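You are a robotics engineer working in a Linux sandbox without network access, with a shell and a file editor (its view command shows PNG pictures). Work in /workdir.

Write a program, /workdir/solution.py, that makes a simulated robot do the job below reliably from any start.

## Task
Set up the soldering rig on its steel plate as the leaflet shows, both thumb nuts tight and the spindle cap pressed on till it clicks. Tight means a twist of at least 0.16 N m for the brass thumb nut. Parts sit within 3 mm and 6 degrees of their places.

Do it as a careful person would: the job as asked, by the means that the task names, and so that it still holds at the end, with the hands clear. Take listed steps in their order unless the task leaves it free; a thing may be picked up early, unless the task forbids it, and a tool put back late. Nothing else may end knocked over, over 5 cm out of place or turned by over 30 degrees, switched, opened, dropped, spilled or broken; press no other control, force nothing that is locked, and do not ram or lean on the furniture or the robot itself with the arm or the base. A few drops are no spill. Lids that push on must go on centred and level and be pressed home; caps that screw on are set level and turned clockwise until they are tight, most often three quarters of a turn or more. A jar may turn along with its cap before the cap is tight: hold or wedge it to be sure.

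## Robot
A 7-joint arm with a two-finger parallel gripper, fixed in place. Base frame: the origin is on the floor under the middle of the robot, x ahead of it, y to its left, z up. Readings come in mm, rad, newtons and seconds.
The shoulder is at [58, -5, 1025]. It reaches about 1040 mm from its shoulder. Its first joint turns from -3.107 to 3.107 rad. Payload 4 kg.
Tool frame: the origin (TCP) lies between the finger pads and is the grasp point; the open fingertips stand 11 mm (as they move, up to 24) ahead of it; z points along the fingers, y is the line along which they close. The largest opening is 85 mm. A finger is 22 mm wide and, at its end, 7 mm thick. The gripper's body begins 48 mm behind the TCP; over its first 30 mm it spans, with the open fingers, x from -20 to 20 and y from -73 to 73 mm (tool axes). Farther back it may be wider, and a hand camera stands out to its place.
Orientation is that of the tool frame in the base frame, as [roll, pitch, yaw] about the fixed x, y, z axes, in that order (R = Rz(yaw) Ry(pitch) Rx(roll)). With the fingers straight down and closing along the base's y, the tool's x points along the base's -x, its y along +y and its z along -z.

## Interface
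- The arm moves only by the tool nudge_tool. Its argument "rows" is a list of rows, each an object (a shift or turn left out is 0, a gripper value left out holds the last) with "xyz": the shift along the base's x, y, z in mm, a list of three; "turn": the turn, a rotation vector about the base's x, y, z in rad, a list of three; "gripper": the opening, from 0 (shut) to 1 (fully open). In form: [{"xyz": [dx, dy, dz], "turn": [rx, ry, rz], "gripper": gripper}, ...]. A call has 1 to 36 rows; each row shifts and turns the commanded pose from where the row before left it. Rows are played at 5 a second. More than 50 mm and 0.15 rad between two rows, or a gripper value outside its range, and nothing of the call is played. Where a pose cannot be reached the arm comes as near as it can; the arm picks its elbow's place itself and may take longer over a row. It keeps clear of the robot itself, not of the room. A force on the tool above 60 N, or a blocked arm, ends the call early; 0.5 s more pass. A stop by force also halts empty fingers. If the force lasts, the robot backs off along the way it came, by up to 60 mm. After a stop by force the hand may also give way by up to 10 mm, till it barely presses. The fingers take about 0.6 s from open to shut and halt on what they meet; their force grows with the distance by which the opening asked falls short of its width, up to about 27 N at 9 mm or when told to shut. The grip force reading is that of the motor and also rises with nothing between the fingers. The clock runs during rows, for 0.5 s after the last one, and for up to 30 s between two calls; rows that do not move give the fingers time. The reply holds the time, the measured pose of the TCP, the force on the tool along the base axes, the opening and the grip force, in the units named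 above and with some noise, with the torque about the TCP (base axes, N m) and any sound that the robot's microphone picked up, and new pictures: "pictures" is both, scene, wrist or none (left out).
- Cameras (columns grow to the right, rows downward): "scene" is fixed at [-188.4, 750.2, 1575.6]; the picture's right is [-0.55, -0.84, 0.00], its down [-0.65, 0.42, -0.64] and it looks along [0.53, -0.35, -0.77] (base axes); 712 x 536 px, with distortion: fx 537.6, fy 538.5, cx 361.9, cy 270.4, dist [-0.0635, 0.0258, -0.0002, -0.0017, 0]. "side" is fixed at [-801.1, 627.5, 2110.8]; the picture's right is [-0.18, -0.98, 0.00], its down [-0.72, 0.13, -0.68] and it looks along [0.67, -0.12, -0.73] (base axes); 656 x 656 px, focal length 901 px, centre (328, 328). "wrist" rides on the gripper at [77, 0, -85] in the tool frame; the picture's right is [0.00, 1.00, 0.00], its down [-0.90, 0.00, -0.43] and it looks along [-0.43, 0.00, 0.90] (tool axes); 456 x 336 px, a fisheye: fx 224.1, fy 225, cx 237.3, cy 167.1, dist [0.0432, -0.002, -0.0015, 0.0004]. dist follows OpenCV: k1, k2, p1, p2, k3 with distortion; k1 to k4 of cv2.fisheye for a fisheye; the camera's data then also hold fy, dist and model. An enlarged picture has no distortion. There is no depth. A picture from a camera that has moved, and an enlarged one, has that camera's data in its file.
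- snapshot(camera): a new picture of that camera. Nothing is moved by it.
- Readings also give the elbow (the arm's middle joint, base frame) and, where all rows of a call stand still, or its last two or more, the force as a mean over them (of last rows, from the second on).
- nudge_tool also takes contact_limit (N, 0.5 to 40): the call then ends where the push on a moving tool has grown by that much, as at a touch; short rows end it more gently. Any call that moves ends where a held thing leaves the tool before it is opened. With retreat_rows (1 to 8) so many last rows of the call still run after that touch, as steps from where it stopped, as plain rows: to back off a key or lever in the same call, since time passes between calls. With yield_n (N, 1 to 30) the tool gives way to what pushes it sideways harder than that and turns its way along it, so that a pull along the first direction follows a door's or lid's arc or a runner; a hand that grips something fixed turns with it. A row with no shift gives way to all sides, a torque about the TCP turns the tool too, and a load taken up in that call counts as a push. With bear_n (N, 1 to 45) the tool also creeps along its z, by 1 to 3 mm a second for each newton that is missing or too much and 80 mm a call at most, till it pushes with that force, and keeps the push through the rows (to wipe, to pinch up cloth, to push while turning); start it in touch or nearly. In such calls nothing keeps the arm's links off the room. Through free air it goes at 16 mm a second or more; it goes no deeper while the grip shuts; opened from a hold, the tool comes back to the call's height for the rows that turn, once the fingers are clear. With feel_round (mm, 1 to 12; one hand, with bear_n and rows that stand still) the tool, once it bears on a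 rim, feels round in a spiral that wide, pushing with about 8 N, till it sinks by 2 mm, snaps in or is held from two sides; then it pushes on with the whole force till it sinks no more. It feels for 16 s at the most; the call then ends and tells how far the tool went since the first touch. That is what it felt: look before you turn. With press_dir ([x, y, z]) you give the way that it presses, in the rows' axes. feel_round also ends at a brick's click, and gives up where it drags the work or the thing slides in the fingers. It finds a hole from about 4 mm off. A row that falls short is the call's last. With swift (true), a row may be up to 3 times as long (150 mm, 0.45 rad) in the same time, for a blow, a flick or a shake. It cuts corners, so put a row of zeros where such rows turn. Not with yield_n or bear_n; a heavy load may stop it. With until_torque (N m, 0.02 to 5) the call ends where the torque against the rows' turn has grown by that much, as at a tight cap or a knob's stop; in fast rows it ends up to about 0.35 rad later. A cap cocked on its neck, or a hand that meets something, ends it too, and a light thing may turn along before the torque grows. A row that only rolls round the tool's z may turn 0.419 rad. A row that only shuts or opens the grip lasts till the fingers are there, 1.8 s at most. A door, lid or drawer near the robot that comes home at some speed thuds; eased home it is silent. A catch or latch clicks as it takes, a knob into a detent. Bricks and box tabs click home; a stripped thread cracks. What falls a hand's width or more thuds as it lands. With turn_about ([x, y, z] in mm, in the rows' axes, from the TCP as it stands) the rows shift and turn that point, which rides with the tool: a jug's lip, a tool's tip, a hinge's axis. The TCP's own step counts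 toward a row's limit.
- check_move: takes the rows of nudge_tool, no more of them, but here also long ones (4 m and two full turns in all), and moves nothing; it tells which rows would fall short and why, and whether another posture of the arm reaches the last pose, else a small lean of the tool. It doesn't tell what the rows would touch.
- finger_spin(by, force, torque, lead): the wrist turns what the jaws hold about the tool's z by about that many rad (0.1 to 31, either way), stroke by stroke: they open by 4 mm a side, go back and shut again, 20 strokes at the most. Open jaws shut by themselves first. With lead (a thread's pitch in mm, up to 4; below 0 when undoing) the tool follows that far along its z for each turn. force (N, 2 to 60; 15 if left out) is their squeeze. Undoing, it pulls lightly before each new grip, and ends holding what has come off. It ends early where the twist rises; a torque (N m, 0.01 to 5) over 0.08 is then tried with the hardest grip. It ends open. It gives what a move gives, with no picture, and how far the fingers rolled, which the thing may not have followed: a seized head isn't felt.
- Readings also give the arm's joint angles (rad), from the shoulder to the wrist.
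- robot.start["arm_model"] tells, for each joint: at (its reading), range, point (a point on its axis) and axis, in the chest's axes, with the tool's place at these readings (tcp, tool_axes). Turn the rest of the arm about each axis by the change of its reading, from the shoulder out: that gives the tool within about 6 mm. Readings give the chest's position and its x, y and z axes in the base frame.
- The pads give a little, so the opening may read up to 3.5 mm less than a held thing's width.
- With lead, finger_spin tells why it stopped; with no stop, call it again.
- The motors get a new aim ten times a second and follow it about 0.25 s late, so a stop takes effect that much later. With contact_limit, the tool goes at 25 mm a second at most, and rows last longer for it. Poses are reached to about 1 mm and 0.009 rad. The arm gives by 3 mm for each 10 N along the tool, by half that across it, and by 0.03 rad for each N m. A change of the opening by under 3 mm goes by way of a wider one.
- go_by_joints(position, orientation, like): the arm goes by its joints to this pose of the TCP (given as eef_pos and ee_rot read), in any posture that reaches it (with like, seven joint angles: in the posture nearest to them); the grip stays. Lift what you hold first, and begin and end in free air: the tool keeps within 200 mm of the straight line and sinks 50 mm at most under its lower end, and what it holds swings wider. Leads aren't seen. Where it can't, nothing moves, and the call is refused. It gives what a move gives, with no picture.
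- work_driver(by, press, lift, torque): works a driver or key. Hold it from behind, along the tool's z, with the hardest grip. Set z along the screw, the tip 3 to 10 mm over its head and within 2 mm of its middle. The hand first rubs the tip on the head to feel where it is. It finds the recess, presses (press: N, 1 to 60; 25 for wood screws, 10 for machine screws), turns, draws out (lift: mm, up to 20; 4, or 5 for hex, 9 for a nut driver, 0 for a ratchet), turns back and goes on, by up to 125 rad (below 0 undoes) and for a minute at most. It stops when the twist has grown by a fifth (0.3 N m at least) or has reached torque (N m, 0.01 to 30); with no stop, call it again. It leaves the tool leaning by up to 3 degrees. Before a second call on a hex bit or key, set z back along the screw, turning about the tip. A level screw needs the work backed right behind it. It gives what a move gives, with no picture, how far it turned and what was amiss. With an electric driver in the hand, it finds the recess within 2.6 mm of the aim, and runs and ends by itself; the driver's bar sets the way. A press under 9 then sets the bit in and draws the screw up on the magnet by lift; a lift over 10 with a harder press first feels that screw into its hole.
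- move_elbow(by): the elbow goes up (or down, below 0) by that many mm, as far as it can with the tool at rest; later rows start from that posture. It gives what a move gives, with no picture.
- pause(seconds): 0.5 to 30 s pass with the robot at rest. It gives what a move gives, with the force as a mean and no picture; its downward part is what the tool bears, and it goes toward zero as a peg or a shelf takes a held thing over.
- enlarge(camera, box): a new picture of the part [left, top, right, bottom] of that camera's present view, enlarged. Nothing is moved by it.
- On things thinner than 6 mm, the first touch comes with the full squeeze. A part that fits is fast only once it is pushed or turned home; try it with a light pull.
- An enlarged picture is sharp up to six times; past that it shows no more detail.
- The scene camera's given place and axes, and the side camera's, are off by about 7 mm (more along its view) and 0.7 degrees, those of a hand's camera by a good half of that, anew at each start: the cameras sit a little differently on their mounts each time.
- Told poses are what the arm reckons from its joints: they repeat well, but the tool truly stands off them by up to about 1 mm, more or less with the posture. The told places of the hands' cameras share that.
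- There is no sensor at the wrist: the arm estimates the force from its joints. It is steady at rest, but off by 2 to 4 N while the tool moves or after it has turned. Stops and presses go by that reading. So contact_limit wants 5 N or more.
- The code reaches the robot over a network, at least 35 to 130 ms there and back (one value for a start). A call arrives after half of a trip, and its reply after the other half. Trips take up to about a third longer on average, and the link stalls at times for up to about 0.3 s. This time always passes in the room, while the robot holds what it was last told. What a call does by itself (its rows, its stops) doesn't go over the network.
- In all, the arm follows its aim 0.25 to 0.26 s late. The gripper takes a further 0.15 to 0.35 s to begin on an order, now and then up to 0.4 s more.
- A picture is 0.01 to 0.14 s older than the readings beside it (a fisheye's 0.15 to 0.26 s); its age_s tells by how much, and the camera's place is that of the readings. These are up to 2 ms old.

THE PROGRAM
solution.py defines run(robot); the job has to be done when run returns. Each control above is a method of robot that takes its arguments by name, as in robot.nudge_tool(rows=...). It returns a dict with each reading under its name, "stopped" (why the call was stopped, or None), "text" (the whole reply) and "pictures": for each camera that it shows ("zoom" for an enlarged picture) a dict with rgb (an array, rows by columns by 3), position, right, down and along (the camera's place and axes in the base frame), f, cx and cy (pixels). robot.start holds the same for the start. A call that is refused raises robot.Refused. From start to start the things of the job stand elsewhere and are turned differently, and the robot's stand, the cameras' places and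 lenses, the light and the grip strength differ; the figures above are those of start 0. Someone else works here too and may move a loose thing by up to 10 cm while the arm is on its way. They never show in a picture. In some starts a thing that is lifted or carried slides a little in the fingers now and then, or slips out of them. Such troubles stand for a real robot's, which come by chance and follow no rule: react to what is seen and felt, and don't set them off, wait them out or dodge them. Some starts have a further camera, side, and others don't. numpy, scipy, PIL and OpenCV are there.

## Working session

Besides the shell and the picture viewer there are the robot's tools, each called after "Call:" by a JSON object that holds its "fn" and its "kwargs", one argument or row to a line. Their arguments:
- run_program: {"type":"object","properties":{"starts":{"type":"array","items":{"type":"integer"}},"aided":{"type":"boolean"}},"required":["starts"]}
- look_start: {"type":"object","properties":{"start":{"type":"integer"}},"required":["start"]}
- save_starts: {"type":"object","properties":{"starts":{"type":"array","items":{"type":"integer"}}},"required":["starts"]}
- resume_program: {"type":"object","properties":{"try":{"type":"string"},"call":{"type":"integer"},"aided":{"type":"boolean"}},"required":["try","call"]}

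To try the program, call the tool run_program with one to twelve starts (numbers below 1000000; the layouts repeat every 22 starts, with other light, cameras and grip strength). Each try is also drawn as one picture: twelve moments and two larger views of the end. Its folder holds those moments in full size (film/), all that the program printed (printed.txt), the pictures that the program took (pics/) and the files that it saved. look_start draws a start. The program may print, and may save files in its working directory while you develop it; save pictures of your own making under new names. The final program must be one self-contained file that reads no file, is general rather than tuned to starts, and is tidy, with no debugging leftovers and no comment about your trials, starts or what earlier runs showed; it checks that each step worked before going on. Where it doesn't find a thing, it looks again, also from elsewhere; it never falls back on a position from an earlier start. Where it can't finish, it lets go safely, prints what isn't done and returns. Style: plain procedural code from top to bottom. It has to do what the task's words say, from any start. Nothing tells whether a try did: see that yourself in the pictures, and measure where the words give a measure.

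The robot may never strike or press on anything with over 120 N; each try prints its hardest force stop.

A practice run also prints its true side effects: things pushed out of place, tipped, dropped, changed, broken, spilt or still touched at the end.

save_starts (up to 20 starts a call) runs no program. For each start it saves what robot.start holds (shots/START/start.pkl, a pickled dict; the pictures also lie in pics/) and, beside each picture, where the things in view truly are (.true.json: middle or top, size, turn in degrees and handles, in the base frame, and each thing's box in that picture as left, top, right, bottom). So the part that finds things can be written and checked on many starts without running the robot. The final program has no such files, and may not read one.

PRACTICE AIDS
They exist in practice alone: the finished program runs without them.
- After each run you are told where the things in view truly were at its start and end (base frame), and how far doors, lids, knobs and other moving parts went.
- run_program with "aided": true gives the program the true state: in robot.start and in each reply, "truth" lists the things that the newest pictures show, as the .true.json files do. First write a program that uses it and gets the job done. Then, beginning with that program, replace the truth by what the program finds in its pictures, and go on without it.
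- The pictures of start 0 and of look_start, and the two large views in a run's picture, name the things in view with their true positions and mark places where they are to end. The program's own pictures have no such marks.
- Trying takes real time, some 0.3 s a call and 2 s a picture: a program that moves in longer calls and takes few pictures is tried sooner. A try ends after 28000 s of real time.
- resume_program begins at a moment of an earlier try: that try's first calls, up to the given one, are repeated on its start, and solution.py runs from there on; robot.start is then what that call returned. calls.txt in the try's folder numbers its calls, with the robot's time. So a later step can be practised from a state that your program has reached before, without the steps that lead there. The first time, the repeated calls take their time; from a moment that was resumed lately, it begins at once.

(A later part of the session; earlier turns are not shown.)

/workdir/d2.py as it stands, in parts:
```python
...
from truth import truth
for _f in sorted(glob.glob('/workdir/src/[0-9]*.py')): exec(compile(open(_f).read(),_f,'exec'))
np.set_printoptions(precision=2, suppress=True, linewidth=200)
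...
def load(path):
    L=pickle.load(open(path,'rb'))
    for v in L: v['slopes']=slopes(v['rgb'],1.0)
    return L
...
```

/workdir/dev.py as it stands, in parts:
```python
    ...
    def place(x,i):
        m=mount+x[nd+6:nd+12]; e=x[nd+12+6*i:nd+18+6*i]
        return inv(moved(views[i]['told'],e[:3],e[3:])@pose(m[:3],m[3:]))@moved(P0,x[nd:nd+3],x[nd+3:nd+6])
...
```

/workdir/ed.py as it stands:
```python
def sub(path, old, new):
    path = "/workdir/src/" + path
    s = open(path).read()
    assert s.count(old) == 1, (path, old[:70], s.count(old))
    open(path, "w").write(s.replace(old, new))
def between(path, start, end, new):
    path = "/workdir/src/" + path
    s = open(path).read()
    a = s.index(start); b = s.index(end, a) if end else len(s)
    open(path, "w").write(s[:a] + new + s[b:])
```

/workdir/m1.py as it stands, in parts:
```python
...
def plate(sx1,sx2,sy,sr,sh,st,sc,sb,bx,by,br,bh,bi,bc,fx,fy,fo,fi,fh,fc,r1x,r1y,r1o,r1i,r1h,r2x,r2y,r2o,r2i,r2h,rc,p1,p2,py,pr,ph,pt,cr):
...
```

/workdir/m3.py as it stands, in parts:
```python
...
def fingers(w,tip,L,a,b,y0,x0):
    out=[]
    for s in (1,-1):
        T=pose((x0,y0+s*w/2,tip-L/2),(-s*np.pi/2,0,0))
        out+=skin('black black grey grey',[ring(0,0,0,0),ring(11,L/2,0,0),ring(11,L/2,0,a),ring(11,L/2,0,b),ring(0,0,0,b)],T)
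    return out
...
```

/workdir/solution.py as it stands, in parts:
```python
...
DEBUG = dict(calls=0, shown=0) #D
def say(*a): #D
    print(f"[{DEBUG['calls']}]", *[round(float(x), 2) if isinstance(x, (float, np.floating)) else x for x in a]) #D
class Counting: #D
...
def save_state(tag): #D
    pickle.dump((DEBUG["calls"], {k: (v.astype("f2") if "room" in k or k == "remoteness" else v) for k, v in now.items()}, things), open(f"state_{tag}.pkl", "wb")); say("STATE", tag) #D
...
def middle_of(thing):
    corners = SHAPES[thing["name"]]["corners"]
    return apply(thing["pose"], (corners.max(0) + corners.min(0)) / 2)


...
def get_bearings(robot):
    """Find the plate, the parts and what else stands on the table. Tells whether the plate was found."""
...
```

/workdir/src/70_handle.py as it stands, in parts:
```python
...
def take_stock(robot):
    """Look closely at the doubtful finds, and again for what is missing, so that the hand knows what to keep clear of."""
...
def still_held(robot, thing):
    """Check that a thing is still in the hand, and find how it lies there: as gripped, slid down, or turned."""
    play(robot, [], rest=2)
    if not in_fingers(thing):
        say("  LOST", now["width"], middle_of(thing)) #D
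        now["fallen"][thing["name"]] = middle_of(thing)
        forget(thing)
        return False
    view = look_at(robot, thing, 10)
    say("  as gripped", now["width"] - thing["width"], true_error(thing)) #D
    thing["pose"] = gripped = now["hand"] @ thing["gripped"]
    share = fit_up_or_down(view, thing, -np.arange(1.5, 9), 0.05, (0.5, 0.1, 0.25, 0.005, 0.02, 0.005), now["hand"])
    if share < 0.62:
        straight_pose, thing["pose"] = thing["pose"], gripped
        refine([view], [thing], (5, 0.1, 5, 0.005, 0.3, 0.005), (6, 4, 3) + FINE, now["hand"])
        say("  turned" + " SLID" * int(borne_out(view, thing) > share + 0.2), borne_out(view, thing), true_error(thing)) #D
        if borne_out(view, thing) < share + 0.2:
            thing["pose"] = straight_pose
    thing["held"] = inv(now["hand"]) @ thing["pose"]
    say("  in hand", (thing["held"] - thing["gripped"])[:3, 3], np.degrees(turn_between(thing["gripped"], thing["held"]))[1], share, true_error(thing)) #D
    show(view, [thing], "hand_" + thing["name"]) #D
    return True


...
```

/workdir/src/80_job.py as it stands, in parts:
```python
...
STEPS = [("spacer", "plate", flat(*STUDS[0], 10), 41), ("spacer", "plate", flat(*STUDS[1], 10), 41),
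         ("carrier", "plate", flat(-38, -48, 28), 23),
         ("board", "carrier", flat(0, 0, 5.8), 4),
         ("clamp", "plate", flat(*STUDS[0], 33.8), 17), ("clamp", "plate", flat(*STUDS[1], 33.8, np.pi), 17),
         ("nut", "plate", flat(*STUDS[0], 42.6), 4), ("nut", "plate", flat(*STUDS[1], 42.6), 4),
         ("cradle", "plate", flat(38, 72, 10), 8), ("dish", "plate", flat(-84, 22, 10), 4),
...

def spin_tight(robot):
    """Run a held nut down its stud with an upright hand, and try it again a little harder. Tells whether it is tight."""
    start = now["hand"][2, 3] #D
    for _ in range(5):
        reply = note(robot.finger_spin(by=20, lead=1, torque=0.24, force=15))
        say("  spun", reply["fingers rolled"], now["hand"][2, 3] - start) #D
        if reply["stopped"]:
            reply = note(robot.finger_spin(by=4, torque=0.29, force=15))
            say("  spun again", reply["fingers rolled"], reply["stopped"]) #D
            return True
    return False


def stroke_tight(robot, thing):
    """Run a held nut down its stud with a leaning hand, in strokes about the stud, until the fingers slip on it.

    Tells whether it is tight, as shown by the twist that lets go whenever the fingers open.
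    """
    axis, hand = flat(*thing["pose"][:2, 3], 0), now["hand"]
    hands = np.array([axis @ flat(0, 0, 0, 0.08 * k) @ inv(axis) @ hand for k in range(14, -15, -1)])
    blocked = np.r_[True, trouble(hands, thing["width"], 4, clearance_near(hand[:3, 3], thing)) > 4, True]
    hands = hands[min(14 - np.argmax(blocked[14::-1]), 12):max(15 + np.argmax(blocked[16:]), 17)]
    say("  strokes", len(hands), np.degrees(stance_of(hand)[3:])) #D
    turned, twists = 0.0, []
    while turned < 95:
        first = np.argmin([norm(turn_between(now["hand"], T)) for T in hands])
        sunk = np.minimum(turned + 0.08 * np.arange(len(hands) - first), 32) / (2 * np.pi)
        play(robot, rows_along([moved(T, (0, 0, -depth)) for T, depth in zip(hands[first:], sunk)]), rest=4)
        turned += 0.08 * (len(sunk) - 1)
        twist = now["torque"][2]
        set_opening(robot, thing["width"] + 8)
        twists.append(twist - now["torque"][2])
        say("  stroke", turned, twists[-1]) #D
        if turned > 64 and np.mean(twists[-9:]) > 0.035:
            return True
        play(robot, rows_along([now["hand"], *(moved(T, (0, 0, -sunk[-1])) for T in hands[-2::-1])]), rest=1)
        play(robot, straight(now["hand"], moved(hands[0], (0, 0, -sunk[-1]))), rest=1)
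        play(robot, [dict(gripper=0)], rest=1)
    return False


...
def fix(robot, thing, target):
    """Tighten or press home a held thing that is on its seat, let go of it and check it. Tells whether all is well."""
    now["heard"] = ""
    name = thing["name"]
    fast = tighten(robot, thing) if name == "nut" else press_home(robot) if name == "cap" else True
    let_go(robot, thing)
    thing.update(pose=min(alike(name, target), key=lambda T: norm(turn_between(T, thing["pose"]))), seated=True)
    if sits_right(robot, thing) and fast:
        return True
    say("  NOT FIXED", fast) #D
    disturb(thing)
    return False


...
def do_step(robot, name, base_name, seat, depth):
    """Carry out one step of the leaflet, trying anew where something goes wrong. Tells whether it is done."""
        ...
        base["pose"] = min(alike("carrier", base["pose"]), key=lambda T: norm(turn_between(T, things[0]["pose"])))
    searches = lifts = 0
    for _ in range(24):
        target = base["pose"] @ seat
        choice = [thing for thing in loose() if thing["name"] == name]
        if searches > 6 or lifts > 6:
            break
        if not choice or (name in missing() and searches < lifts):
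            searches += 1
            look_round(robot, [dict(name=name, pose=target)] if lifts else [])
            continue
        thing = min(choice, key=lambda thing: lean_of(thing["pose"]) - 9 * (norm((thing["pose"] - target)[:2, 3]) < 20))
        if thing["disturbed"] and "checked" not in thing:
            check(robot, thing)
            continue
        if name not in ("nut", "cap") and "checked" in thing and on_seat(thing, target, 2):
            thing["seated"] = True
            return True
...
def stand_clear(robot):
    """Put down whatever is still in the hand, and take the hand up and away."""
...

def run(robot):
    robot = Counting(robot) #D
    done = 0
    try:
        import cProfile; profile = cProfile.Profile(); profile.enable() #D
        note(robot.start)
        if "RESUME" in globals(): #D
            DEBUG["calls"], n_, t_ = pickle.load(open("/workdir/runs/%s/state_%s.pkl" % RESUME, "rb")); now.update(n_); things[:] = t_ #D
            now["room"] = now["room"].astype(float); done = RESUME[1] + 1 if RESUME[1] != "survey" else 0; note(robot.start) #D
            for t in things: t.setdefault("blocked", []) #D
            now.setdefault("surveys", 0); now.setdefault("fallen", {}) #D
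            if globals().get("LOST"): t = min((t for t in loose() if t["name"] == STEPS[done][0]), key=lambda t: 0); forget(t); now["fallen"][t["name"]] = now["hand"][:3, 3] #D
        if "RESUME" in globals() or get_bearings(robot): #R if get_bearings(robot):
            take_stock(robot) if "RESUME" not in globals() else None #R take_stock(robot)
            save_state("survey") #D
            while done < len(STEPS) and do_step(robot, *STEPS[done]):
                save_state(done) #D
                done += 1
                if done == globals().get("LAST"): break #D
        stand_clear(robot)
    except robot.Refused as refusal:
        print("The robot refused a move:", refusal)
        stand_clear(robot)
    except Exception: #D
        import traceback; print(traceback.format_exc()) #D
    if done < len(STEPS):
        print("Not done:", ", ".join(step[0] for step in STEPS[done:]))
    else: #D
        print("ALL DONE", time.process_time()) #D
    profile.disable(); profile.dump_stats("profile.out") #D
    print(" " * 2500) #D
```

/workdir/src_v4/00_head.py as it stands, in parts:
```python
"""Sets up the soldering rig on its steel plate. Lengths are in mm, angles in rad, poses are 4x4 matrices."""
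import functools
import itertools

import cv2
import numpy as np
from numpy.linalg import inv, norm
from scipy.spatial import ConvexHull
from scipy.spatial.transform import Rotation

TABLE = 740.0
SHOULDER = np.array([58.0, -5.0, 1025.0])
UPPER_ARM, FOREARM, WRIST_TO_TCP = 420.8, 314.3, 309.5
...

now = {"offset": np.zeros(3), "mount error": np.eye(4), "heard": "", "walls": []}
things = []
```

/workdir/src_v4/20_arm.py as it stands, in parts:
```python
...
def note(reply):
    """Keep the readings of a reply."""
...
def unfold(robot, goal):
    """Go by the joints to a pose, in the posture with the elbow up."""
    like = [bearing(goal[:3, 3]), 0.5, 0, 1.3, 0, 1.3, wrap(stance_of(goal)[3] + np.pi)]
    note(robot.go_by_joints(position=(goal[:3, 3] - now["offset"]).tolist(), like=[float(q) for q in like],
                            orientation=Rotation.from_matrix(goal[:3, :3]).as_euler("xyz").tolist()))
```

```bash
. /workdir/env.sh; python3 - <<'E'
from ed import *
between("80_job.py", "def run(robot):", None, '''def run(robot):
    robot = Counting(robot) #D
    done = 0
    note(robot.start)
    try:
        if "RESUME" in globals(): #D
            DEBUG["calls"], n_, t_ = pickle.load(open("/workdir/runs/%s/state_%s.pkl" % RESUME, "rb")); now.update(n_); things[:] = t_ #D
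            now["room"] = now["room"].astype(float); done = RESUME[1] + 1 if RESUME[1] != "survey" else 0; note(robot.start) #D
        if "RESUME" in globals() or get_bearings(robot): #R if get_bearings(robot):
            take_stock(robot) if "RESUME" not in globals() else None #R take_stock(robot)
            save_state("survey") #D
            while done < len(STEPS) and do_step(robot, *STEPS[done]):
                print(f"Step {done + 1}: the {STEPS[done][0]} is in place.")
                save_state(done) #D
                done += 1
                if done == globals().get("LAST"): break #D
    except Exception as error:
        print("Cannot go on:", error)
        import traceback; print(traceback.format_exc()) #D
    if done < len(STEPS):
        print("Not done:", ", ".join(step[0] for step in STEPS[done:]))
    with suppress(robot.Refused):
        stand_clear(robot)
    if done == len(STEPS): print("ALL DONE", time.process_time()) #D
    print(" " * 2500) #D
''')
sub("00_head.py", '''"""Sets up the soldering rig on its steel plate. Lengths are in mm, angles in rad, poses are 4x4 matrices."""
import functools
import itertools
''', '''"""Sets up the soldering rig on its steel plate.

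The hand's camera surveys the table, and meshes of the plate and the parts are fitted to the edges in its pictures.
Each part is then looked at closely, gripped, checked in the hand, lowered onto its seat by feel and checked there.
A part that was moved or has slipped is searched for and taken anew.

Lengths are in mm, angles in rad, poses are 4x4 matrices.
"""
import functools
import itertools
from contextlib import suppress
''')
sub("00_head.py", '''now = {"offset": np.zeros(3), "mount error": np.eye(4), "heard": "", "walls": []}
things = []
''', '''# The latest readings and what is known of the room; the things that were found, the plate first.
now = {"offset": np.zeros(3), "mount error": np.eye(4), "heard": "", "walls": []}
things = []
''')
between("20_arm.py", "    note(robot.go_by_joints(", None, '''    with suppress(robot.Refused):
        note(robot.go_by_joints(position=(goal[:3, 3] - now["offset"]).tolist(), like=[float(q) for q in like],
                                orientation=Rotation.from_matrix(goal[:3, :3]).as_euler("xyz").tolist()))


''')
sub("70_handle.py", '''        now["fallen"][thing["name"]] = middle_of(thing)
''', '''        print(f"The {thing['name']} has slipped out of the fingers.")
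        now["fallen"][thing["name"]] = middle_of(thing)
''')
sub("80_job.py", '''    say("  NOT FIXED", fast) #D
''', '''    say("  NOT FIXED", fast) #D
    print(f"The {name} may not sit right; it is looked at again.")
''')
sub("80_job.py", '''            searches += 1
''', '''            print(f"The {name} is not where it was; the table is searched.")
            searches += 1
''')
between("80_job.py", "def spin_tight", "def stroke_tight", '''def spin_tight(robot):
    """Run a held nut down its stud with an upright hand, and try it again a little harder. Tells whether it is tight."""
    turned = 0
    for _ in range(6):
        reply = note(robot.finger_spin(by=20, lead=1, torque=0.24, force=15))
        turned += reply["fingers rolled"]
        say("  spun", reply["fingers rolled"]) #D
        if reply["stopped"] and (turned > 35 or reply["fingers rolled"] < 5):
            note(robot.finger_spin(by=4, torque=0.29, force=15))
            return True
    return False


''')
E
cat > final.py <<'E'
import glob, re
out = []
for f in sorted(glob.glob('/workdir/src/[0-9]*.py')):
    if '05_debug' in f: continue
    for line in open(f).read().split('\n')[:-1]:
        if line.rstrip().endswith('#D'): continue
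        if '#R ' in line: line = re.match(' *', line).group() + line.split('#R ')[1]
        out.append(line)
text = re.sub(r'\n{4,}', '\n\n\n', '\n'.join(out)).rstrip() + '\n'
open('/workdir/solution.py', 'w').write(text)
E
python3 final.py; python3 -m py_compile solution.py; wc solution.py; grep -n "say(\|DEBUG\|show(\|true_error\|#D\|#R" solution.py; awk 'length>120 {print FILENAME": "NR": "length}' solution.py | wc -l;  awk 'length>120 {print NR": "$0}' solution.py; python3 - <<'E'
import ast, builtins, collections
src = open('/workdir/solution.py').read(); tree = ast.parse(src)
loads = collections.Counter(n.id for n in ast.walk(tree) if isinstance(n, ast.Name) and isinstance(n.ctx, ast.Load))
top = [n.name for n in tree.body if isinstance(n, ast.FunctionDef)] + [t.id for n in tree.body if isinstance(n, ast.Assign) for x in n.targets for t in ast.walk(x) if isinstance(t, ast.Name)]
print('unused top', [n for n in top if not loads[n]], 'dups', [n for n, c in collections.Counter(top).items() if c > 1])
imports = {a.asname or a.name for n in tree.body if isinstance(n, (ast.Import, ast.ImportFrom)) for a in n.names}
for f in tree.body:
    if isinstance(f, ast.FunctionDef):
        st = {n.id for n in ast.walk(f) if isinstance(n, ast.Name) and isinstance(n.ctx, ast.Store)} | {n.arg for n in ast.walk(f) if isinstance(n, ast.arg)} | {n.name for n in ast.walk(f) if isinstance(n, (ast.FunctionDef, ast.ExceptHandler)) and n is not f}
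        ld = {n.id for n in ast.walk(f) if isinstance(n, ast.Name) and isinstance(n.ctx, ast.Load)}
        if st - ld - {'_'}: print(f.name, 'unused', st - ld - {'_'})
        und = ld - st - set(top) - imports - set(dir(builtins))
        if und: print(f.name, 'UNDEFINED', und)
E
```

```text
 1826 11712 89071 solution.py
20
158:         faces += lathe("steel", [(outer, t), (outer, 16.2), (outer - 1.3, 16.2), (outer - 3, 14.5), (outer - 3, t)], x, 22)
680:     scores = np.array([np.concatenate([rough_scores(views, shape, turn, grid, floor) for grid, (_, floor) in zip(grids, floors)])
811:     """The walls, as directions and distances from the shoulder: straight edges of the table with a wall's colour beyond."""
878:     faces = np.concatenate([apply(thing["pose"], SHAPES[thing["name"]]["tri"]) for thing in things if thing is not skip])
913:          "carrier": [(0, 90, 56, -7, 5.8, 0), (0, 90, 56, -1.2, 5.8, 2), (35, 90, 56, -1.2, 5.8, 6), (51.3, 90, 31.5, 6, 9, 12)],
914:          "board": [(0, 90, 49, -4.2, 1.6, 0), (0, 90, 49, -1.2, 1.6, 8), (25, 90, 49, -1.2, 1.6, 11), (-25, 90, 49, -1.2, 1.6, 11)],
950:     body = np.concatenate([sheet((-20, 20), 0, max(y + 31, 62), [-48, -80], 21), sheet((40, 102), 0, 25, [-70, -125], 21),
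1081:             pick = way_to_pick(thing, grip_at(site, turn, tilt, roll), site[2], at_pick) if cost < best["cost"] else best
1108:         between = [np.r_[turning_place, ends[:, 2].mean(), end[3], lean * end[4:]] for end in ends] if turning_place else []
1118:     options = [(tuple(place), 1) for place in places] + [(place, 0) for place in places[4:] if abs(a[4]) + abs(b[4]) > 0.3]
1205:     terms = [(view, SHAPES["pad"], lambda x, w=view["width"], side=side: inv(CAMERA_MOUNT @ mount(x)) @ pad_pose(w + x[6], side), ())
1207:     terms += [(view, SHAPES["plate"], lambda x, T=view["told"]: inv(T @ mount(x)) @ moved(plate["pose"], x[7:10], (0, 0, x[10])), ())
1209:     x = fit(terms, np.array([5, 5, 5, 0.007, 0.007, 0.007, 0.15, 4, 4, 0.7, 0.02]), (6, 4, 3, 2, 1.5, 1, 0.7, 0.5, 0.3, 0.2))
1313:     """Search the pictures for the parts whose places are not known; round where one fell, also on top of other things."""
1345:     now.update(bearing=bearing(middle), refuted=[], stands=[], fallen={}, surveys=0, lens=robot.start["pictures"]["wrist"])
1377:     """Survey the table again: follow the plate if it was moved, and search for the parts that are not where they were."""
1453:     """Fit a thing near its pose or, if that is better by a margin, at one of these heights above. Gives the edges' share."""
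1508:     """Look closely at the doubtful finds, and again for what is missing, so that the hand knows what to keep clear of."""
1646:     """Run a held nut down its stud with an upright hand, and try it again a little harder. Tells whether it is tight."""
1699:     fit_up_or_down(view, thing, np.arange(4, 13, 1.5), 0.12, (1, 1, 0.3, 0.01, 0.01, 0.03 * (SYMMETRY[thing["name"]] > 0)))
unused top ['run'] dups []
map_room unused {'tally'}
```

```bash
cd /workdir; wc -l solution.py; awk 'length>120 {print FILENAME": "FNR": "length": "$0}' solution.py; ls src; cat final.py
```

```text
1826 solution.py
solution.py: 158: 123:         faces += lathe("steel", [(outer, t), (outer, 16.2), (outer - 1.3, 16.2), (outer - 3, 14.5), (outer - 3, t)], x, 22)
solution.py: 680: 129:     scores = np.array([np.concatenate([rough_scores(views, shape, turn, grid, floor) for grid, (_, floor) in zip(grids, floors)])
solution.py: 811: 124:     """The walls, as directions and distances from the shoulder: straight edges of the table with a wall's colour beyond."""
solution.py: 878: 121:     faces = np.concatenate([apply(thing["pose"], SHAPES[thing["name"]]["tri"]) for thing in things if thing is not skip])
solution.py: 913: 129:          "carrier": [(0, 90, 56, -7, 5.8, 0), (0, 90, 56, -1.2, 5.8, 2), (35, 90, 56, -1.2, 5.8, 6), (51.3, 90, 31.5, 6, 9, 12)],
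solution.py: 914: 132:          "board": [(0, 90, 49, -4.2, 1.6, 0), (0, 90, 49, -1.2, 1.6, 8), (25, 90, 49, -1.2, 1.6, 11), (-25, 90, 49, -1.2, 1.6, 11)],
solution.py: 950: 122:     body = np.concatenate([sheet((-20, 20), 0, max(y + 31, 62), [-48, -80], 21), sheet((40, 102), 0, 25, [-70, -125], 21),
solution.py: 1081: 121:             pick = way_to_pick(thing, grip_at(site, turn, tilt, roll), site[2], at_pick) if cost < best["cost"] else best
solution.py: 1108: 124:         between = [np.r_[turning_place, ends[:, 2].mean(), end[3], lean * end[4:]] for end in ends] if turning_place else []
solution.py: 1118: 123:     options = [(tuple(place), 1) for place in places] + [(place, 0) for place in places[4:] if abs(a[4]) + abs(b[4]) > 0.3]
solution.py: 1205: 133:     terms = [(view, SHAPES["pad"], lambda x, w=view["width"], side=side: inv(CAMERA_MOUNT @ mount(x)) @ pad_pose(w + x[6], side), ())
solution.py: 1207: 133:     terms += [(view, SHAPES["plate"], lambda x, T=view["told"]: inv(T @ mount(x)) @ moved(plate["pose"], x[7:10], (0, 0, x[10])), ())
solution.py: 1209: 125:     x = fit(terms, np.array([5, 5, 5, 0.007, 0.007, 0.007, 0.15, 4, 4, 0.7, 0.02]), (6, 4, 3, 2, 1.5, 1, 0.7, 0.5, 0.3, 0.2))
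solution.py: 1313: 122:     """Search the pictures for the parts whose places are not known; round where one fell, also on top of other things."""
solution.py: 1345: 123:     now.update(bearing=bearing(middle), refuted=[], stands=[], fallen={}, surveys=0, lens=robot.start["pictures"]["wrist"])
solution.py: 1377: 122:     """Survey the table again: follow the plate if it was moved, and search for the parts that are not where they were."""
solution.py: 1453: 125:     """Fit a thing near its pose or, if that is better by a margin, at one of these heights above. Gives the edges' share."""
solution.py: 1508: 122:     """Look closely at the doubtful finds, and again for what is missing, so that the hand knows what to keep clear of."""
solution.py: 1646: 121:     """Run a held nut down its stud with an upright hand, and try it again a little harder. Tells whether it is tight."""
solution.py: 1699: 123:     fit_up_or_down(view, thing, np.arange(4, 13, 1.5), 0.12, (1, 1, 0.3, 0.01, 0.01, 0.03 * (SYMMETRY[thing["name"]] > 0)))
00_head.py
05_debug.py
10_geom.py
15_parts.py
20_arm.py
25_look.py
30_fit.py
40_find.py
50_room.py
55_plan.py
60_survey.py
70_handle.py
80_job.py
import glob, re
out = []
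for f in sorted(glob.glob('/workdir/src/[0-9]*.py')):
    if '05_debug' in f: continue
    for line in open(f).read().split('\n')[:-1]:
        if line.rstrip().endswith('#D'): continue
        if '#R ' in line: line = re.match(' *', line).group() + line.split('#R ')[1]
        out.append(line)
text = re.sub(r'\n{4,}', '\n\n\n', '\n'.join(out)).rstrip() + '\n'
open('/workdir/solution.py', 'w').write(text)
```

```bash
cd /workdir; sed -n 1,470p solution.py
```

```text
"""Sets up the soldering rig on its steel plate.

The hand's camera surveys the table, and meshes of the plate and the parts are fitted to the edges in its pictures.
Each part is then looked at closely, gripped, checked in the hand, lowered onto its seat by feel and checked there.
A part that was moved or has slipped is searched for and taken anew.

Lengths are in mm, angles in rad, poses are 4x4 matrices.
"""
import functools
import itertools
from contextlib import suppress

import cv2
import numpy as np
from numpy.linalg import inv, norm
from scipy.spatial import ConvexHull
from scipy.spatial.transform import Rotation

TABLE = 740.0
SHOULDER = np.array([58.0, -5.0, 1025.0])
UPPER_ARM, FOREARM, WRIST_TO_TCP = 420.8, 314.3, 309.5
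CAMERA_MOUNT = np.array([[0, -0.902257, -0.431199, 76.9], [1, 0, 0, 0],
                         [0, -0.431199, 0.902257, -84.15], [0, 0, 0, 1]])

# Tones against the bare table, as logarithms: brightness, red over green, blue over green, play in brightness.
COLOURS = {"table": (0.0, 0.0, 0.0, 0.2), "white": (-0.05, 0.01, -0.01, 0.2), "tinned": (0.0, -0.03, 0.03, 0.25),
           "grey": (-0.38, -0.03, 0.025, 0.2), "shiny": (-0.3, -0.02, 0.01, 0.5), "steel": (-0.7, -0.07, 0.09, 0.2),
           "black": (-1.3, -0.01, 0.01, 0.3), "amber": (-0.55, 0.26, -1.1, 0.25), "brass": (-0.75, 0.2, -0.9, 0.35),
           "glare": (-0.1, 0.08, -0.65, 0.25), "pressed": (-0.27, -0.035, 0.01, 0.27),
           "wool": (-1.2, 0.2, -0.88, 0.35), "sponge": (-0.4, 0.13, -0.75, 0.2), "red": (-0.9, 0.93, -0.2, 0.3),
           "orange": (-0.8, 0.53, -0.5, 0.25), "green": (-0.85, -0.38, -0.18, 0.25),
           "blue": (-0.7, -0.43, 0.4, 0.28), "laminate": (-0.72, -0.35, 0.26, 0.33), "wood": (-0.43, 0.2, -0.3, 0.25)}
LAYER = {name: k for k, name in enumerate([*COLOURS, "any", "ground", "busy", "edges"])}

# The latest readings and what is known of the room; the things that were found, the plate first.
now = {"offset": np.zeros(3), "mount error": np.eye(4), "heard": "", "walls": []}
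things = []


# ---------------------------------------------------------------- poses and meshes

def pose(position=(0, 0, 0), turn=(0, 0, 0)):
    """A 4x4 pose from a position and a rotation vector."""
    T = np.eye(4)
    T[:3, :3] = cv2.Rodrigues(np.array(turn, float))[0]
    T[:3, 3] = position
    return T


def flat(x, y, z, yaw=0.0):
    return pose((x, y, z), (0, 0, yaw))


def apply(T, points):
    return (np.reshape(points, (-1, 3)) @ T[:3, :3].T + T[:3, 3]).reshape(np.shape(points))


def moved(T, shift=(0, 0, 0), turn=(0, 0, 0)):
    """T shifted along, and turned on the spot about, the axes of its parent frame."""
    out = pose(turn=turn) @ T
    out[:3, 3] = T[:3, 3] + shift
    return out


def turn_between(A, B):
    return Rotation.from_matrix(B[:3, :3] @ A[:3, :3].T).as_rotvec()


def close_to(A, B, shift, turn):
    return norm((A - B)[:3, 3]) < shift and norm(turn_between(A, B)) < turn


def yaw_of(T):
    return np.arctan2(T[1, 0], T[0, 0])


def lean_of(T):
    return np.arccos(np.clip(T[2, 2], -1, 1))


def wrap(angle):
    return (angle + np.pi) % (2 * np.pi) - np.pi


def ring(a, b, r, z, x=0.0, y=0.0):
    """A level rectangle with half sides a and b and corner radius r."""
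    quarter = np.repeat(np.arange(4), 9)
    angle = (quarter + np.tile(np.linspace(0, 1, 9), 4)) * np.pi / 2
    return np.c_[x + np.array([1, -1, -1, 1])[quarter] * (a - r) + r * np.cos(angle),
                 y + np.array([1, 1, -1, -1])[quarter] * (b - r) + r * np.sin(angle),
                 np.full(36, z)]


def skin(colour, rings, T=np.eye(4)):
    """Coloured triangles that join the rings, taken up the outside and down the inside."""
    colours = colour.split() if " " in colour else [colour] * (len(rings) - 1)
    out = []
    for low, high, name in zip(rings, rings[1:], colours):
        low, high = apply(T, low), apply(T, high)
        low_next, high_next = np.roll(low, -1, 0), np.roll(high, -1, 0)
        out += [(t, name) for t in np.stack([low, low_next, high_next], 1)]
        out += [(t, name) for t in np.stack([low, high_next, high], 1)]
    return out


def lathe(colour, profile, x=0.0, y=0.0, T=np.eye(4)):
    return skin(colour, [ring(r, r, r, z, x, y) for r, z in profile], T)


def block(colour, a, b, bottom, top, x=0.0, y=0.0, r=0.0, T=np.eye(4)):
    return skin(colour, [ring(0, 0, 0, bottom, x, y), ring(a, b, r, bottom, x, y),
                         ring(a, b, r, top, x, y), ring(0, 0, 0, top, x, y)], T)


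def patch(colour, a, b, r, z, x=0.0, y=0.0):
    """A flat mark on a top face, such as the mouth of a hole."""
    return skin(colour, [ring(a, b, r, z + 0.02, x, y), ring(0, 0, 0, z + 0.02, x, y)])


def mesh(triangles):
    """Faces and edges of a shape. An edge's weight says how plainly it shows as a crease."""
    tri = np.array([t for t, _ in triangles])
    colour = np.array([LAYER[c] for _, c in triangles])
    normal = np.cross(tri[:, 1] - tri[:, 0], tri[:, 2] - tri[:, 0])
    area = np.linalg.norm(normal, axis=1)
    real = area > 1e-6
    tri, colour, normal, area = tri[real], colour[real], normal[real] / area[real, None], area[real]
    sides = {}
    for face, corners in enumerate((np.round(tri + 1e-5, 3) + 0.0).tolist()):
        for k in range(3):
            key = frozenset((tuple(corners[k]), tuple(corners[k - 1])))
            sides.setdefault(key, [tri[face, [k, k - 1]]]).append(face)
    ends = np.array([s[0] for s in sides.values()])
    faces = np.array([(s[1], s[-1]) for s in sides.values()])
    bend = (normal[faces[:, 0]] * normal[faces[:, 1]]).sum(1)
    border = (faces[:, 0] == faces[:, 1]) | (colour[faces[:, 0]] != colour[faces[:, 1]])
    keep = border | (bend < 0.9999)
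    return dict(tri=tri, colour=colour, normal=normal, offset=(tri[:, 0] * normal).sum(1), area=area,
                ends=ends[keep], faces=faces[keep],
                crease=np.where(border, 1.0, 0.35 * (bend < 0.88))[keep],
                corners=np.unique(np.round(tri.reshape(-1, 3), 2), axis=0))


# ---------------------------------------------------------------- the parts, each in its own frame, standing on z = 0

STUDS = [(-100.0, -48.0), (24.0, -48.0)]
PLATE_TOP = 10.0


def plate_shape():
    t = PLATE_TOP
    faces = block("steel", 120, 88, 0, t, r=8)
    for x, y in STUDS:
        faces += lathe("steel shiny shiny shiny", [(3, t), (3, 40), (3, 48.8), (2, 50.7), (0, 50.7)], x, y)
    for x in (22, 54):
        faces += lathe("steel shiny shiny", [(3, t), (3, 15.5), (1.85, 17.5), (0, 17.5)], x, 72)
    for x, outer in ((-8, 26.6), (62, 20.05)):
        faces += lathe("steel", [(outer, t), (outer, 16.2), (outer - 1.3, 16.2), (outer - 3, 14.5), (outer - 3, t)], x, 22)
    faces += lathe("steel shiny shiny black", [(10, t), (10, 24.3), (5.45, 24.3), (4.25, 23.1), (4.25, t)], 86, -44)
    frame = ((30.3, 2.5, t), (30.3, 2.5, 14), (29, 1, 14), (27.5, 0, 12.5), (27.5, 0, t))
    return faces + skin("steel", [ring(a, a, r, z, -84, 22) for a, r, z in frame])


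def carrier_shape():
    faces = block("green", 75, 28, 0, 5.8)
    for i in (1, -1):
        faces += patch("any", 3.6, 3.6, 3.6, 5.8, 62 * i)
        for k, (a, b, x, y) in itertools.product((1, -1), ((5, 4.5, 51.3, 11.7), (10, 1.6, 30, 26.4))):
            levels = ((a, b, 5.8), (a - 0.9, b - 0.9, 9), (0, 0, 9))
            faces += skin("green", [ring(u, v, 0, z, x * i, y * k) for u, v, z in levels])
    return faces


def board_shape():
    return (block("laminate", 46, 24.5, 0, 0.8) + block("tinned", 11, 5.5, 0.8, 2.4, -25, 14.5)
            + block("black", 7.1, 7.1, 0.8, 1.5, -25, -2) + block("tinned", 5.9, 6.4, 0.8, 2.2, 30, 12.5))


def clamp_shape():
    nose = [ring(3, 6.95, 0, 13.7, -4.8), ring(0.95, 6.1, 0, 23, -2.85), ring(0, 0, 0, 23, -2.85)]
    return (block("red", 11.35, 6.95, 0, 7.8, 2.35) + patch("any", 3.8, 3.8, 3.8, 7.8)
            + skin("red", nose, pose(turn=(0, np.pi / 2, 0))))


def cradle_shape():
    faces = block("grey", 40, 14, 0, 7.8)
    for i in (1, -1):
        faces += patch("any", 3.6, 3.6, 3.6, 7.8, 16 * i)
        for k in (1, -1):
            foot = ring(3.05, 7, 0, 7.8, 34.15 * i, 7 * k)
            top = np.c_[foot[:, :2], 22 + 13.4 * np.abs(foot[:, 1]) / 14]
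            faces += skin("grey", [foot, top, 0 * top + top.mean(0)])
    return faces


def dish_shape():
    levels = ((0, 0), (27.1, 0), (27.1, 12.5), (26.3, 12.5), (24.9, 11), (24.9, 3), (0, 3))
    return skin("pressed", [ring(a, a, max(a - 21.9, 0), z) for a, z in levels])


def iron_shape():
    along = pose((0, 0, 9.5), (0, np.pi / 2, 0))
    angles = np.pi / 8 + np.arange(8) * np.pi / 4
    handle = [np.c_[r * np.cos(angles), r * np.sin(angles), np.full(8, x)]
              for r, x in ((0, -90), (7.8, -90), (10.28, -86), (10.28, 15.5), (0, 15.5))]
    front = [(9, 15.5), (5.8, 27.4), (3.2, 27.4), (3.2, 70.5), (2.2, 70.5), (0.3, 91)]
    return skin("amber", handle, along) + lathe("black black shiny shiny shiny", front, T=along)


def fingertip(width):
    """How far the fingertips stand ahead of the TCP at this opening."""
    return np.sqrt(57.5 ** 2 - (width / 2 - 5.5) ** 2) - 32.5


def pad_shape():
    """A finger's pad: its gripping face is z = 0 and its tip is y = 0."""
    rims = [np.r_[ring(11, 18.75, 0, z, 0, 18.75)[:18], ring(11, 18.75, 5, z, 0, 18.75)[18:]] for z in (0, 1.55, 6.6)]
    return skin("black black steel steel", [ring(0, 0, 0, 0, 0, 18.75), *rims, ring(0, 0, 0, 6.6, 0, 18.75)])


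def finger_shape():
    """The links that carry a pad, in the pad's frame."""
    levels = ((0, 0, 10), (13, 7.5, 10), (13, 12, 35), (13, 15.5, 48), (20, 25, 75), (0, 0, 75))
    return skin("black", [ring(a, b, 0, z, 0, -b) for a, b, z in levels], pose(turn=(-np.pi / 2, 0, 0)))


def pad_pose(width, side):
    return flat(0, 0, 0, (1 - side) * np.pi / 2) @ pose((0, width / 2 + 0.12, fingertip(width)), (-np.pi / 2, 0, 0))


SHAPES = {name: mesh(faces) for name, faces in {
    "plate": plate_shape(),
    "spacer": lathe("black", [(3.45, 1), (4.5, 0), (8, 0), (8, 18), (4.5, 18), (3.45, 17), (3.45, 1)]),
    "carrier": carrier_shape(),
    "board": board_shape(),
    "clamp": clamp_shape(),
    "nut": lathe("brass brass brass brass brass any",
                 [(3.35, 0), (7, 0), (7, 3.3), (12, 3.3), (12, 12.7), (3.35, 12.7), (3.35, 0)]),
    "cradle": cradle_shape(),
    "dish": dish_shape(),
    "jar": lathe("white white orange white white white white",
                 [(0, 0), (16.9, 0), (16.9, 6), (16.9, 25), (16.9, 26.2), (17.3, 26.2), (17.3, 38), (0, 39.5)]),
    "tin": lathe("grey grey grey wool wool", [(0, 0), (23.1, 0), (23.1, 22.7), (21.5, 22.7), (19, 26.7), (0, 30)]),
    "sponge": block("sponge", 23.5, 23.5, 0, 16.5, r=3.8),
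    "spindle": lathe("shiny", [(0, 0), (3.9, 0), (3.9, 10.2), (8, 10.2), (8, 13.4), (4, 13.4), (4, 51.3),
                               (2.85, 53.6), (0, 53.6)]),
    "spool": lathe("blue blue blue steel blue blue blue any any",
                   [(4.6, 0), (25, 0), (25, 2.4), (21.2, 2.4), (21.2, 25.6), (25, 25.6), (25, 28), (5.5, 28),
                    (4.6, 27), (4.6, 0)]),
    "cap": lathe("black", [(0, 0), (9, 0), (9, 12), (0, 13.5)]),
    "iron": iron_shape(),
    "pad": pad_shape(),
    "finger": finger_shape()}.items()}

# How many turns about its upright bring a part onto itself; 0 for a round part.
SYMMETRY = {"plate": 1, "spacer": 0, "carrier": 2, "board": 1, "clamp": 1, "nut": 0, "cradle": 2, "dish": 4, "jar": 0,
            "tin": 0, "sponge": 4, "spindle": 0, "spool": 0, "cap": 0, "iron": 1}


# ---------------------------------------------------------------- moving the arm

DOWN = np.diag([-1.0, 1, -1, 1])


def bearing(point):
    return np.arctan2(point[1] - SHOULDER[1], point[0] - SHOULDER[0])


def distance_out(point):
    return np.hypot(point[0] - SHOULDER[0], point[1] - SHOULDER[1])


def stance(bearing_angle, out, z, heading, tilt=0.0, roll=0.0):
    """A hand pose given round the shoulder.

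    Heading is the way the camera looks, counted from straight out; tilt raises the camera's side of the hand.
    """
    return (flat(*SHOULDER[:2], 0, bearing_angle) @ flat(out, 0, z, heading)
            @ pose(turn=(0, tilt, 0)) @ pose(turn=(roll, 0, 0)) @ DOWN)


def stance_of(T):
    """The figures that stance() makes T from, with the heading in the range that the last joint covers."""
    yaw, tilt, roll = Rotation.from_matrix((T @ DOWN)[:3, :3]).as_euler("ZYX")
    way = bearing(T[:3, 3])
    return np.array([way, distance_out(T[:3, 3]), T[2, 3], (yaw - way) % (2 * np.pi) - 2 * np.pi, tilt, roll])


def wall_gap(points):
    """How far points are from the nearest wall."""
    gap = np.full(np.shape(points)[:-1], np.inf)
    for way, distance in now["walls"]:
        gap = np.minimum(gap, distance - (points[..., :2] - SHOULDER[:2]) @ way)
    return gap


def arm_at(hands):
    """The places of the wrist and of the elbow, at its highest, for these hand poses."""
    wrist = hands[..., :3, 3] - WRIST_TO_TCP * hands[..., :3, 2] - SHOULDER
    span = norm(wrist, axis=-1, keepdims=True)
    up = [0, 0, 1] - wrist * wrist[..., 2:] / span ** 2
    foot = np.minimum((span ** 2 + UPPER_ARM ** 2 - FOREARM ** 2) / (2 * span), UPPER_ARM)
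    elbow = wrist * foot / span + np.sqrt(UPPER_ARM ** 2 - foot ** 2) * up / norm(up, axis=-1, keepdims=True)
    return SHOULDER + wrist, SHOULDER + elbow


def strain(hands):
    """How near these hand poses bring the arm to its limits or its elbow to a wall: 0 is at ease, 1 is too near."""
    across, closing, along = np.moveaxis(hands[..., :3, :3], -1, 0)
    wrist, elbow = arm_at(hands)
    span, hinge = norm(wrist - SHOULDER, axis=-1), np.cross(wrist - elbow, along)
    bend = np.arctan2(norm(hinge, axis=-1), ((wrist - elbow) * along).sum(-1))
    roll = np.arctan2((hinge * across).sum(-1), -(hinge * closing).sum(-1))
    return np.max([0 * span, (span - 690) / 36, (290 - span) / 38, (bend - 1.7) / 0.25, (0.5 - bend) / 0.35,
                   (np.abs(roll) - 2.2) / 0.45, (190 - wall_gap(elbow)) / 60], 0)


def hand_is_at(hand):
    now["hand"] = hand
    for thing in things:
        if "held" in thing:
            thing["pose"] = hand @ thing["held"]


def note(reply):
    """Keep the readings of a reply."""
    hand = pose(reply["eef_pos"] + now["offset"], Rotation.from_euler("xyz", reply["ee_rot"]).as_rotvec())
    now.update(width=reply["width"], force=np.array(reply["ft_force"]), torque=np.array(reply["ft_torque"]),
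               joints=np.array(reply["joint angles"]), elbow=np.array(reply["elbow"]))
    now["heard"] += str(reply.get("heard", ""))
    hand_is_at(hand)
    return reply


def rows_along(poses):
    return [dict(xyz=(b - a)[:3, 3].tolist(), turn=turn_between(a, b).tolist()) for a, b in zip(poses, poses[1:])]


def straight(start, goal, step=45.0):
    shift, turn = (goal - start)[:3, 3], turn_between(start, goal)
    count = int(max(norm(shift) / step, norm(turn) / 0.13)) + 1
    return rows_along([moved(start, shift * k, turn * k) for k in np.linspace(0, 1, count + 1)])


def swing(stances, step):
    """Poses about a step apart that lead round the shoulder through these stances."""
    poses = [stance(*stances[0])]
    for a, b in zip(stances, stances[1:]):
        change = np.abs(b - a)
        far = np.hypot(change[0] * max(a[1], b[1]), norm(change[1:3]))
        count = int(max(far, 330 * norm([abs((b - a)[[0, 3]].sum()), change[4:].sum()])) / step) + 1
        poses += [stance(*(a + (b - a) * k / count)) for k in range(1, count + 1)]
    return poses


def play(robot, rows, rest=0, **options):
    """Play rows, then rest for some rows. Tells whether they ran to their end."""
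    rows = rows + [dict(xyz=[0, 0, 0])] * rest
    for first in range(0, len(rows), 36):
        if note(robot.nudge_tool(rows=rows[first:first + 36], **options))["stopped"]:
            return False
    return True


def follow(robot, poses, **options):
    """Go through poses; near a wall in short stages, between which the elbow is lifted away from it."""
    gaps = wall_gap(arm_at(poses)[1])
    stops = [k for k in range(3, len(poses) - 1, 3) if gaps[k:k + 4].min() < 240]
    for first, last in zip([0] + stops, stops + [len(poses) - 1]):
        if not play(robot, rows_along(poses[first:last + 1]), **options):
            return False
        if wall_gap(now["elbow"]) < min(150, gaps[last] - 35):
            note(robot.move_elbow(by=60))
    return True


def set_opening(robot, width):
    play(robot, [dict(gripper=float(np.clip((width + 0.3) / 85.2, 0, 1)))], rest=2)


def unfold(robot, goal):
    """Go by the joints to a pose, in the posture with the elbow up."""
    like = [bearing(goal[:3, 3]), 0.5, 0, 1.3, 0, 1.3, wrap(stance_of(goal)[3] + np.pi)]
    with suppress(robot.Refused):
        note(robot.go_by_joints(position=(goal[:3, 3] - now["offset"]).tolist(), like=[float(q) for q in like],
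                                orientation=Rotation.from_matrix(goal[:3, :3]).as_euler("xyz").tolist()))


# ---------------------------------------------------------------- taking pictures

def view_of(picture):
    told = pose(picture["position"], Rotation.from_matrix(
        np.c_[picture["right"], picture["down"], picture["along"]]).as_rotvec())
    return dict(rgb=picture["rgb"], f=picture["f"], centre=np.array([picture["cx"], picture["cy"]]),
                told=told, slopes=slopes(picture["rgb"], 1.0))


def look(robot, points):
    """An enlarged picture from the hand's camera that holds these points."""
    lens = now["lens"]
    rays = apply(inv(now["hand"] @ CAMERA_MOUNT @ now["mount error"]), points)
    rays = rays[:, :2] / np.maximum(rays[:, 2:], 20)
    half = max(np.ptp(rays, axis=0).max() / 2, 0.17)
    window = (rays.max(0) + rays.min(0)) / 2 + half * np.stack(np.meshgrid([-1, 0, 1], [-1, 0, 1]), -1)
    matrix = np.array([[lens["f"], 0, lens["cx"]], [0, lens["fy"], lens["cy"]], [0, 0, 1]])
    u, v = cv2.fisheye.distortPoints(window, matrix, np.array(lens["dist"], float)).transpose(2, 0, 1)
    size = np.array(lens["rgb"].shape[1::-1])
    low = np.clip([u[:, 0].max(), v[0].max()], 0, size - 40)
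    high = np.clip([u[:, 2].min(), v[2].min()], low + 40, size)
    view = view_of(robot.enlarge(camera="wrist", box=[int(round(b)) for b in (*low, *high)])["pictures"]["zoom"])
    view.update(hand=view["told"] @ inv(CAMERA_MOUNT), width=now["width"])
    now["offset"] = now["offset"] + (view["hand"] - now["hand"])[:3, 3]
    hand_is_at(view["hand"])
    return view


# ---------------------------------------------------------------- matching shapes to pictures

def project(view, points):
    """Pixels of points that are given in the camera's frame."""
    return view["f"] * points[..., :2] / np.maximum(points[..., 2:], 1e-3) + view["centre"]


def in_picture(view, pixels, margin=2):
    (height, width), u, v = view["rgb"].shape[:2], pixels[..., 0], pixels[..., 1]
    return (u >= margin) & (v >= margin) & (u <= width - 1 - margin) & (v <= height - 1 - margin)


def facing(shape, T):
    """Which faces of a shape are turned to the camera."""
    return shape["offset"] + shape["normal"] @ (T[:3, 3] @ T[:3, :3]) < 0


def unhidden(points, bodies):
    """Which points the camera sees past the bodies, each a mesh with its pose in the camera's frame."""
    seen = points[:, 2] > 5
    u, v = points[:, :2].T / np.maximum(points[:, 2], 1e-3)
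    for shape, T in bodies:
        front = facing(shape, T)
        tri, normal = apply(T, shape["tri"][front]), shape["normal"][front] @ T[:3, :3].T
        x, y, z = tri.T.copy()
        x, y = x / np.maximum(z, 1), y / np.maximum(z, 1)
        i, k = np.nonzero((u[:, None] > x.min(0)) & (u[:, None] < x.max(0)) & (z.min(0) > 1)
                          & (v[:, None] > y.min(0)) & (v[:, None] < y.max(0)))
        x, y = x[:, k] - u[i], y[:, k] - v[i]
        inside = (x * y[[1, 2, 0]] - y * x[[1, 2, 0]] <= 1e-12).all(0)
        i, k = i[inside], k[inside]
        share = (tri[k, 0] * normal[k]).sum(1) / np.minimum((points[i] * normal[k]).sum(1), -1e-9)
        seen[i[share < 1 - 0.4 / points[i, 2]]] = False
    return seen


def edge_points(view, shape, T, count, covers=()):
    """Evenly spread points on the edges that show: (points on the shape, pixels, normals, weights)."""
    one, other = facing(shape, T)[shape["faces"].T]
    ends = apply(T, shape["ends"])
    weight = np.where(one != other, 1.0, shape["crease"] * one) * (ends[:, 0, 2] > 5) * (ends[:, 1, 2] > 5)
    along = project(view, ends[:, 1]) - project(view, ends[:, 0])
    length = np.linalg.norm(shape["ends"][:, 1] - shape["ends"][:, 0], axis=1) * (weight > 0)
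    total = np.cumsum(length)
    spots = (np.arange(count) + 0.5) / count * total[-1]
    k = np.minimum(np.searchsorted(total, spots), len(total) - 1)
    share = ((total[k] - spots) / np.maximum(length[k], 1e-9))[:, None]
    points = shape["ends"][k, 0] * share + shape["ends"][k, 1] * (1 - share)
    pixels = project(view, apply(T, points))
    normals = along[k, ::-1] * [1, -1] / np.maximum(np.linalg.norm(along[k], axis=1), 1e-9)[:, None]
    keep = (weight[k] > 0) & in_picture(view, pixels) & unhidden(apply(T, points), [(shape, T), *covers])
    return points[keep], pixels[keep], normals[keep], weight[k][keep]
```

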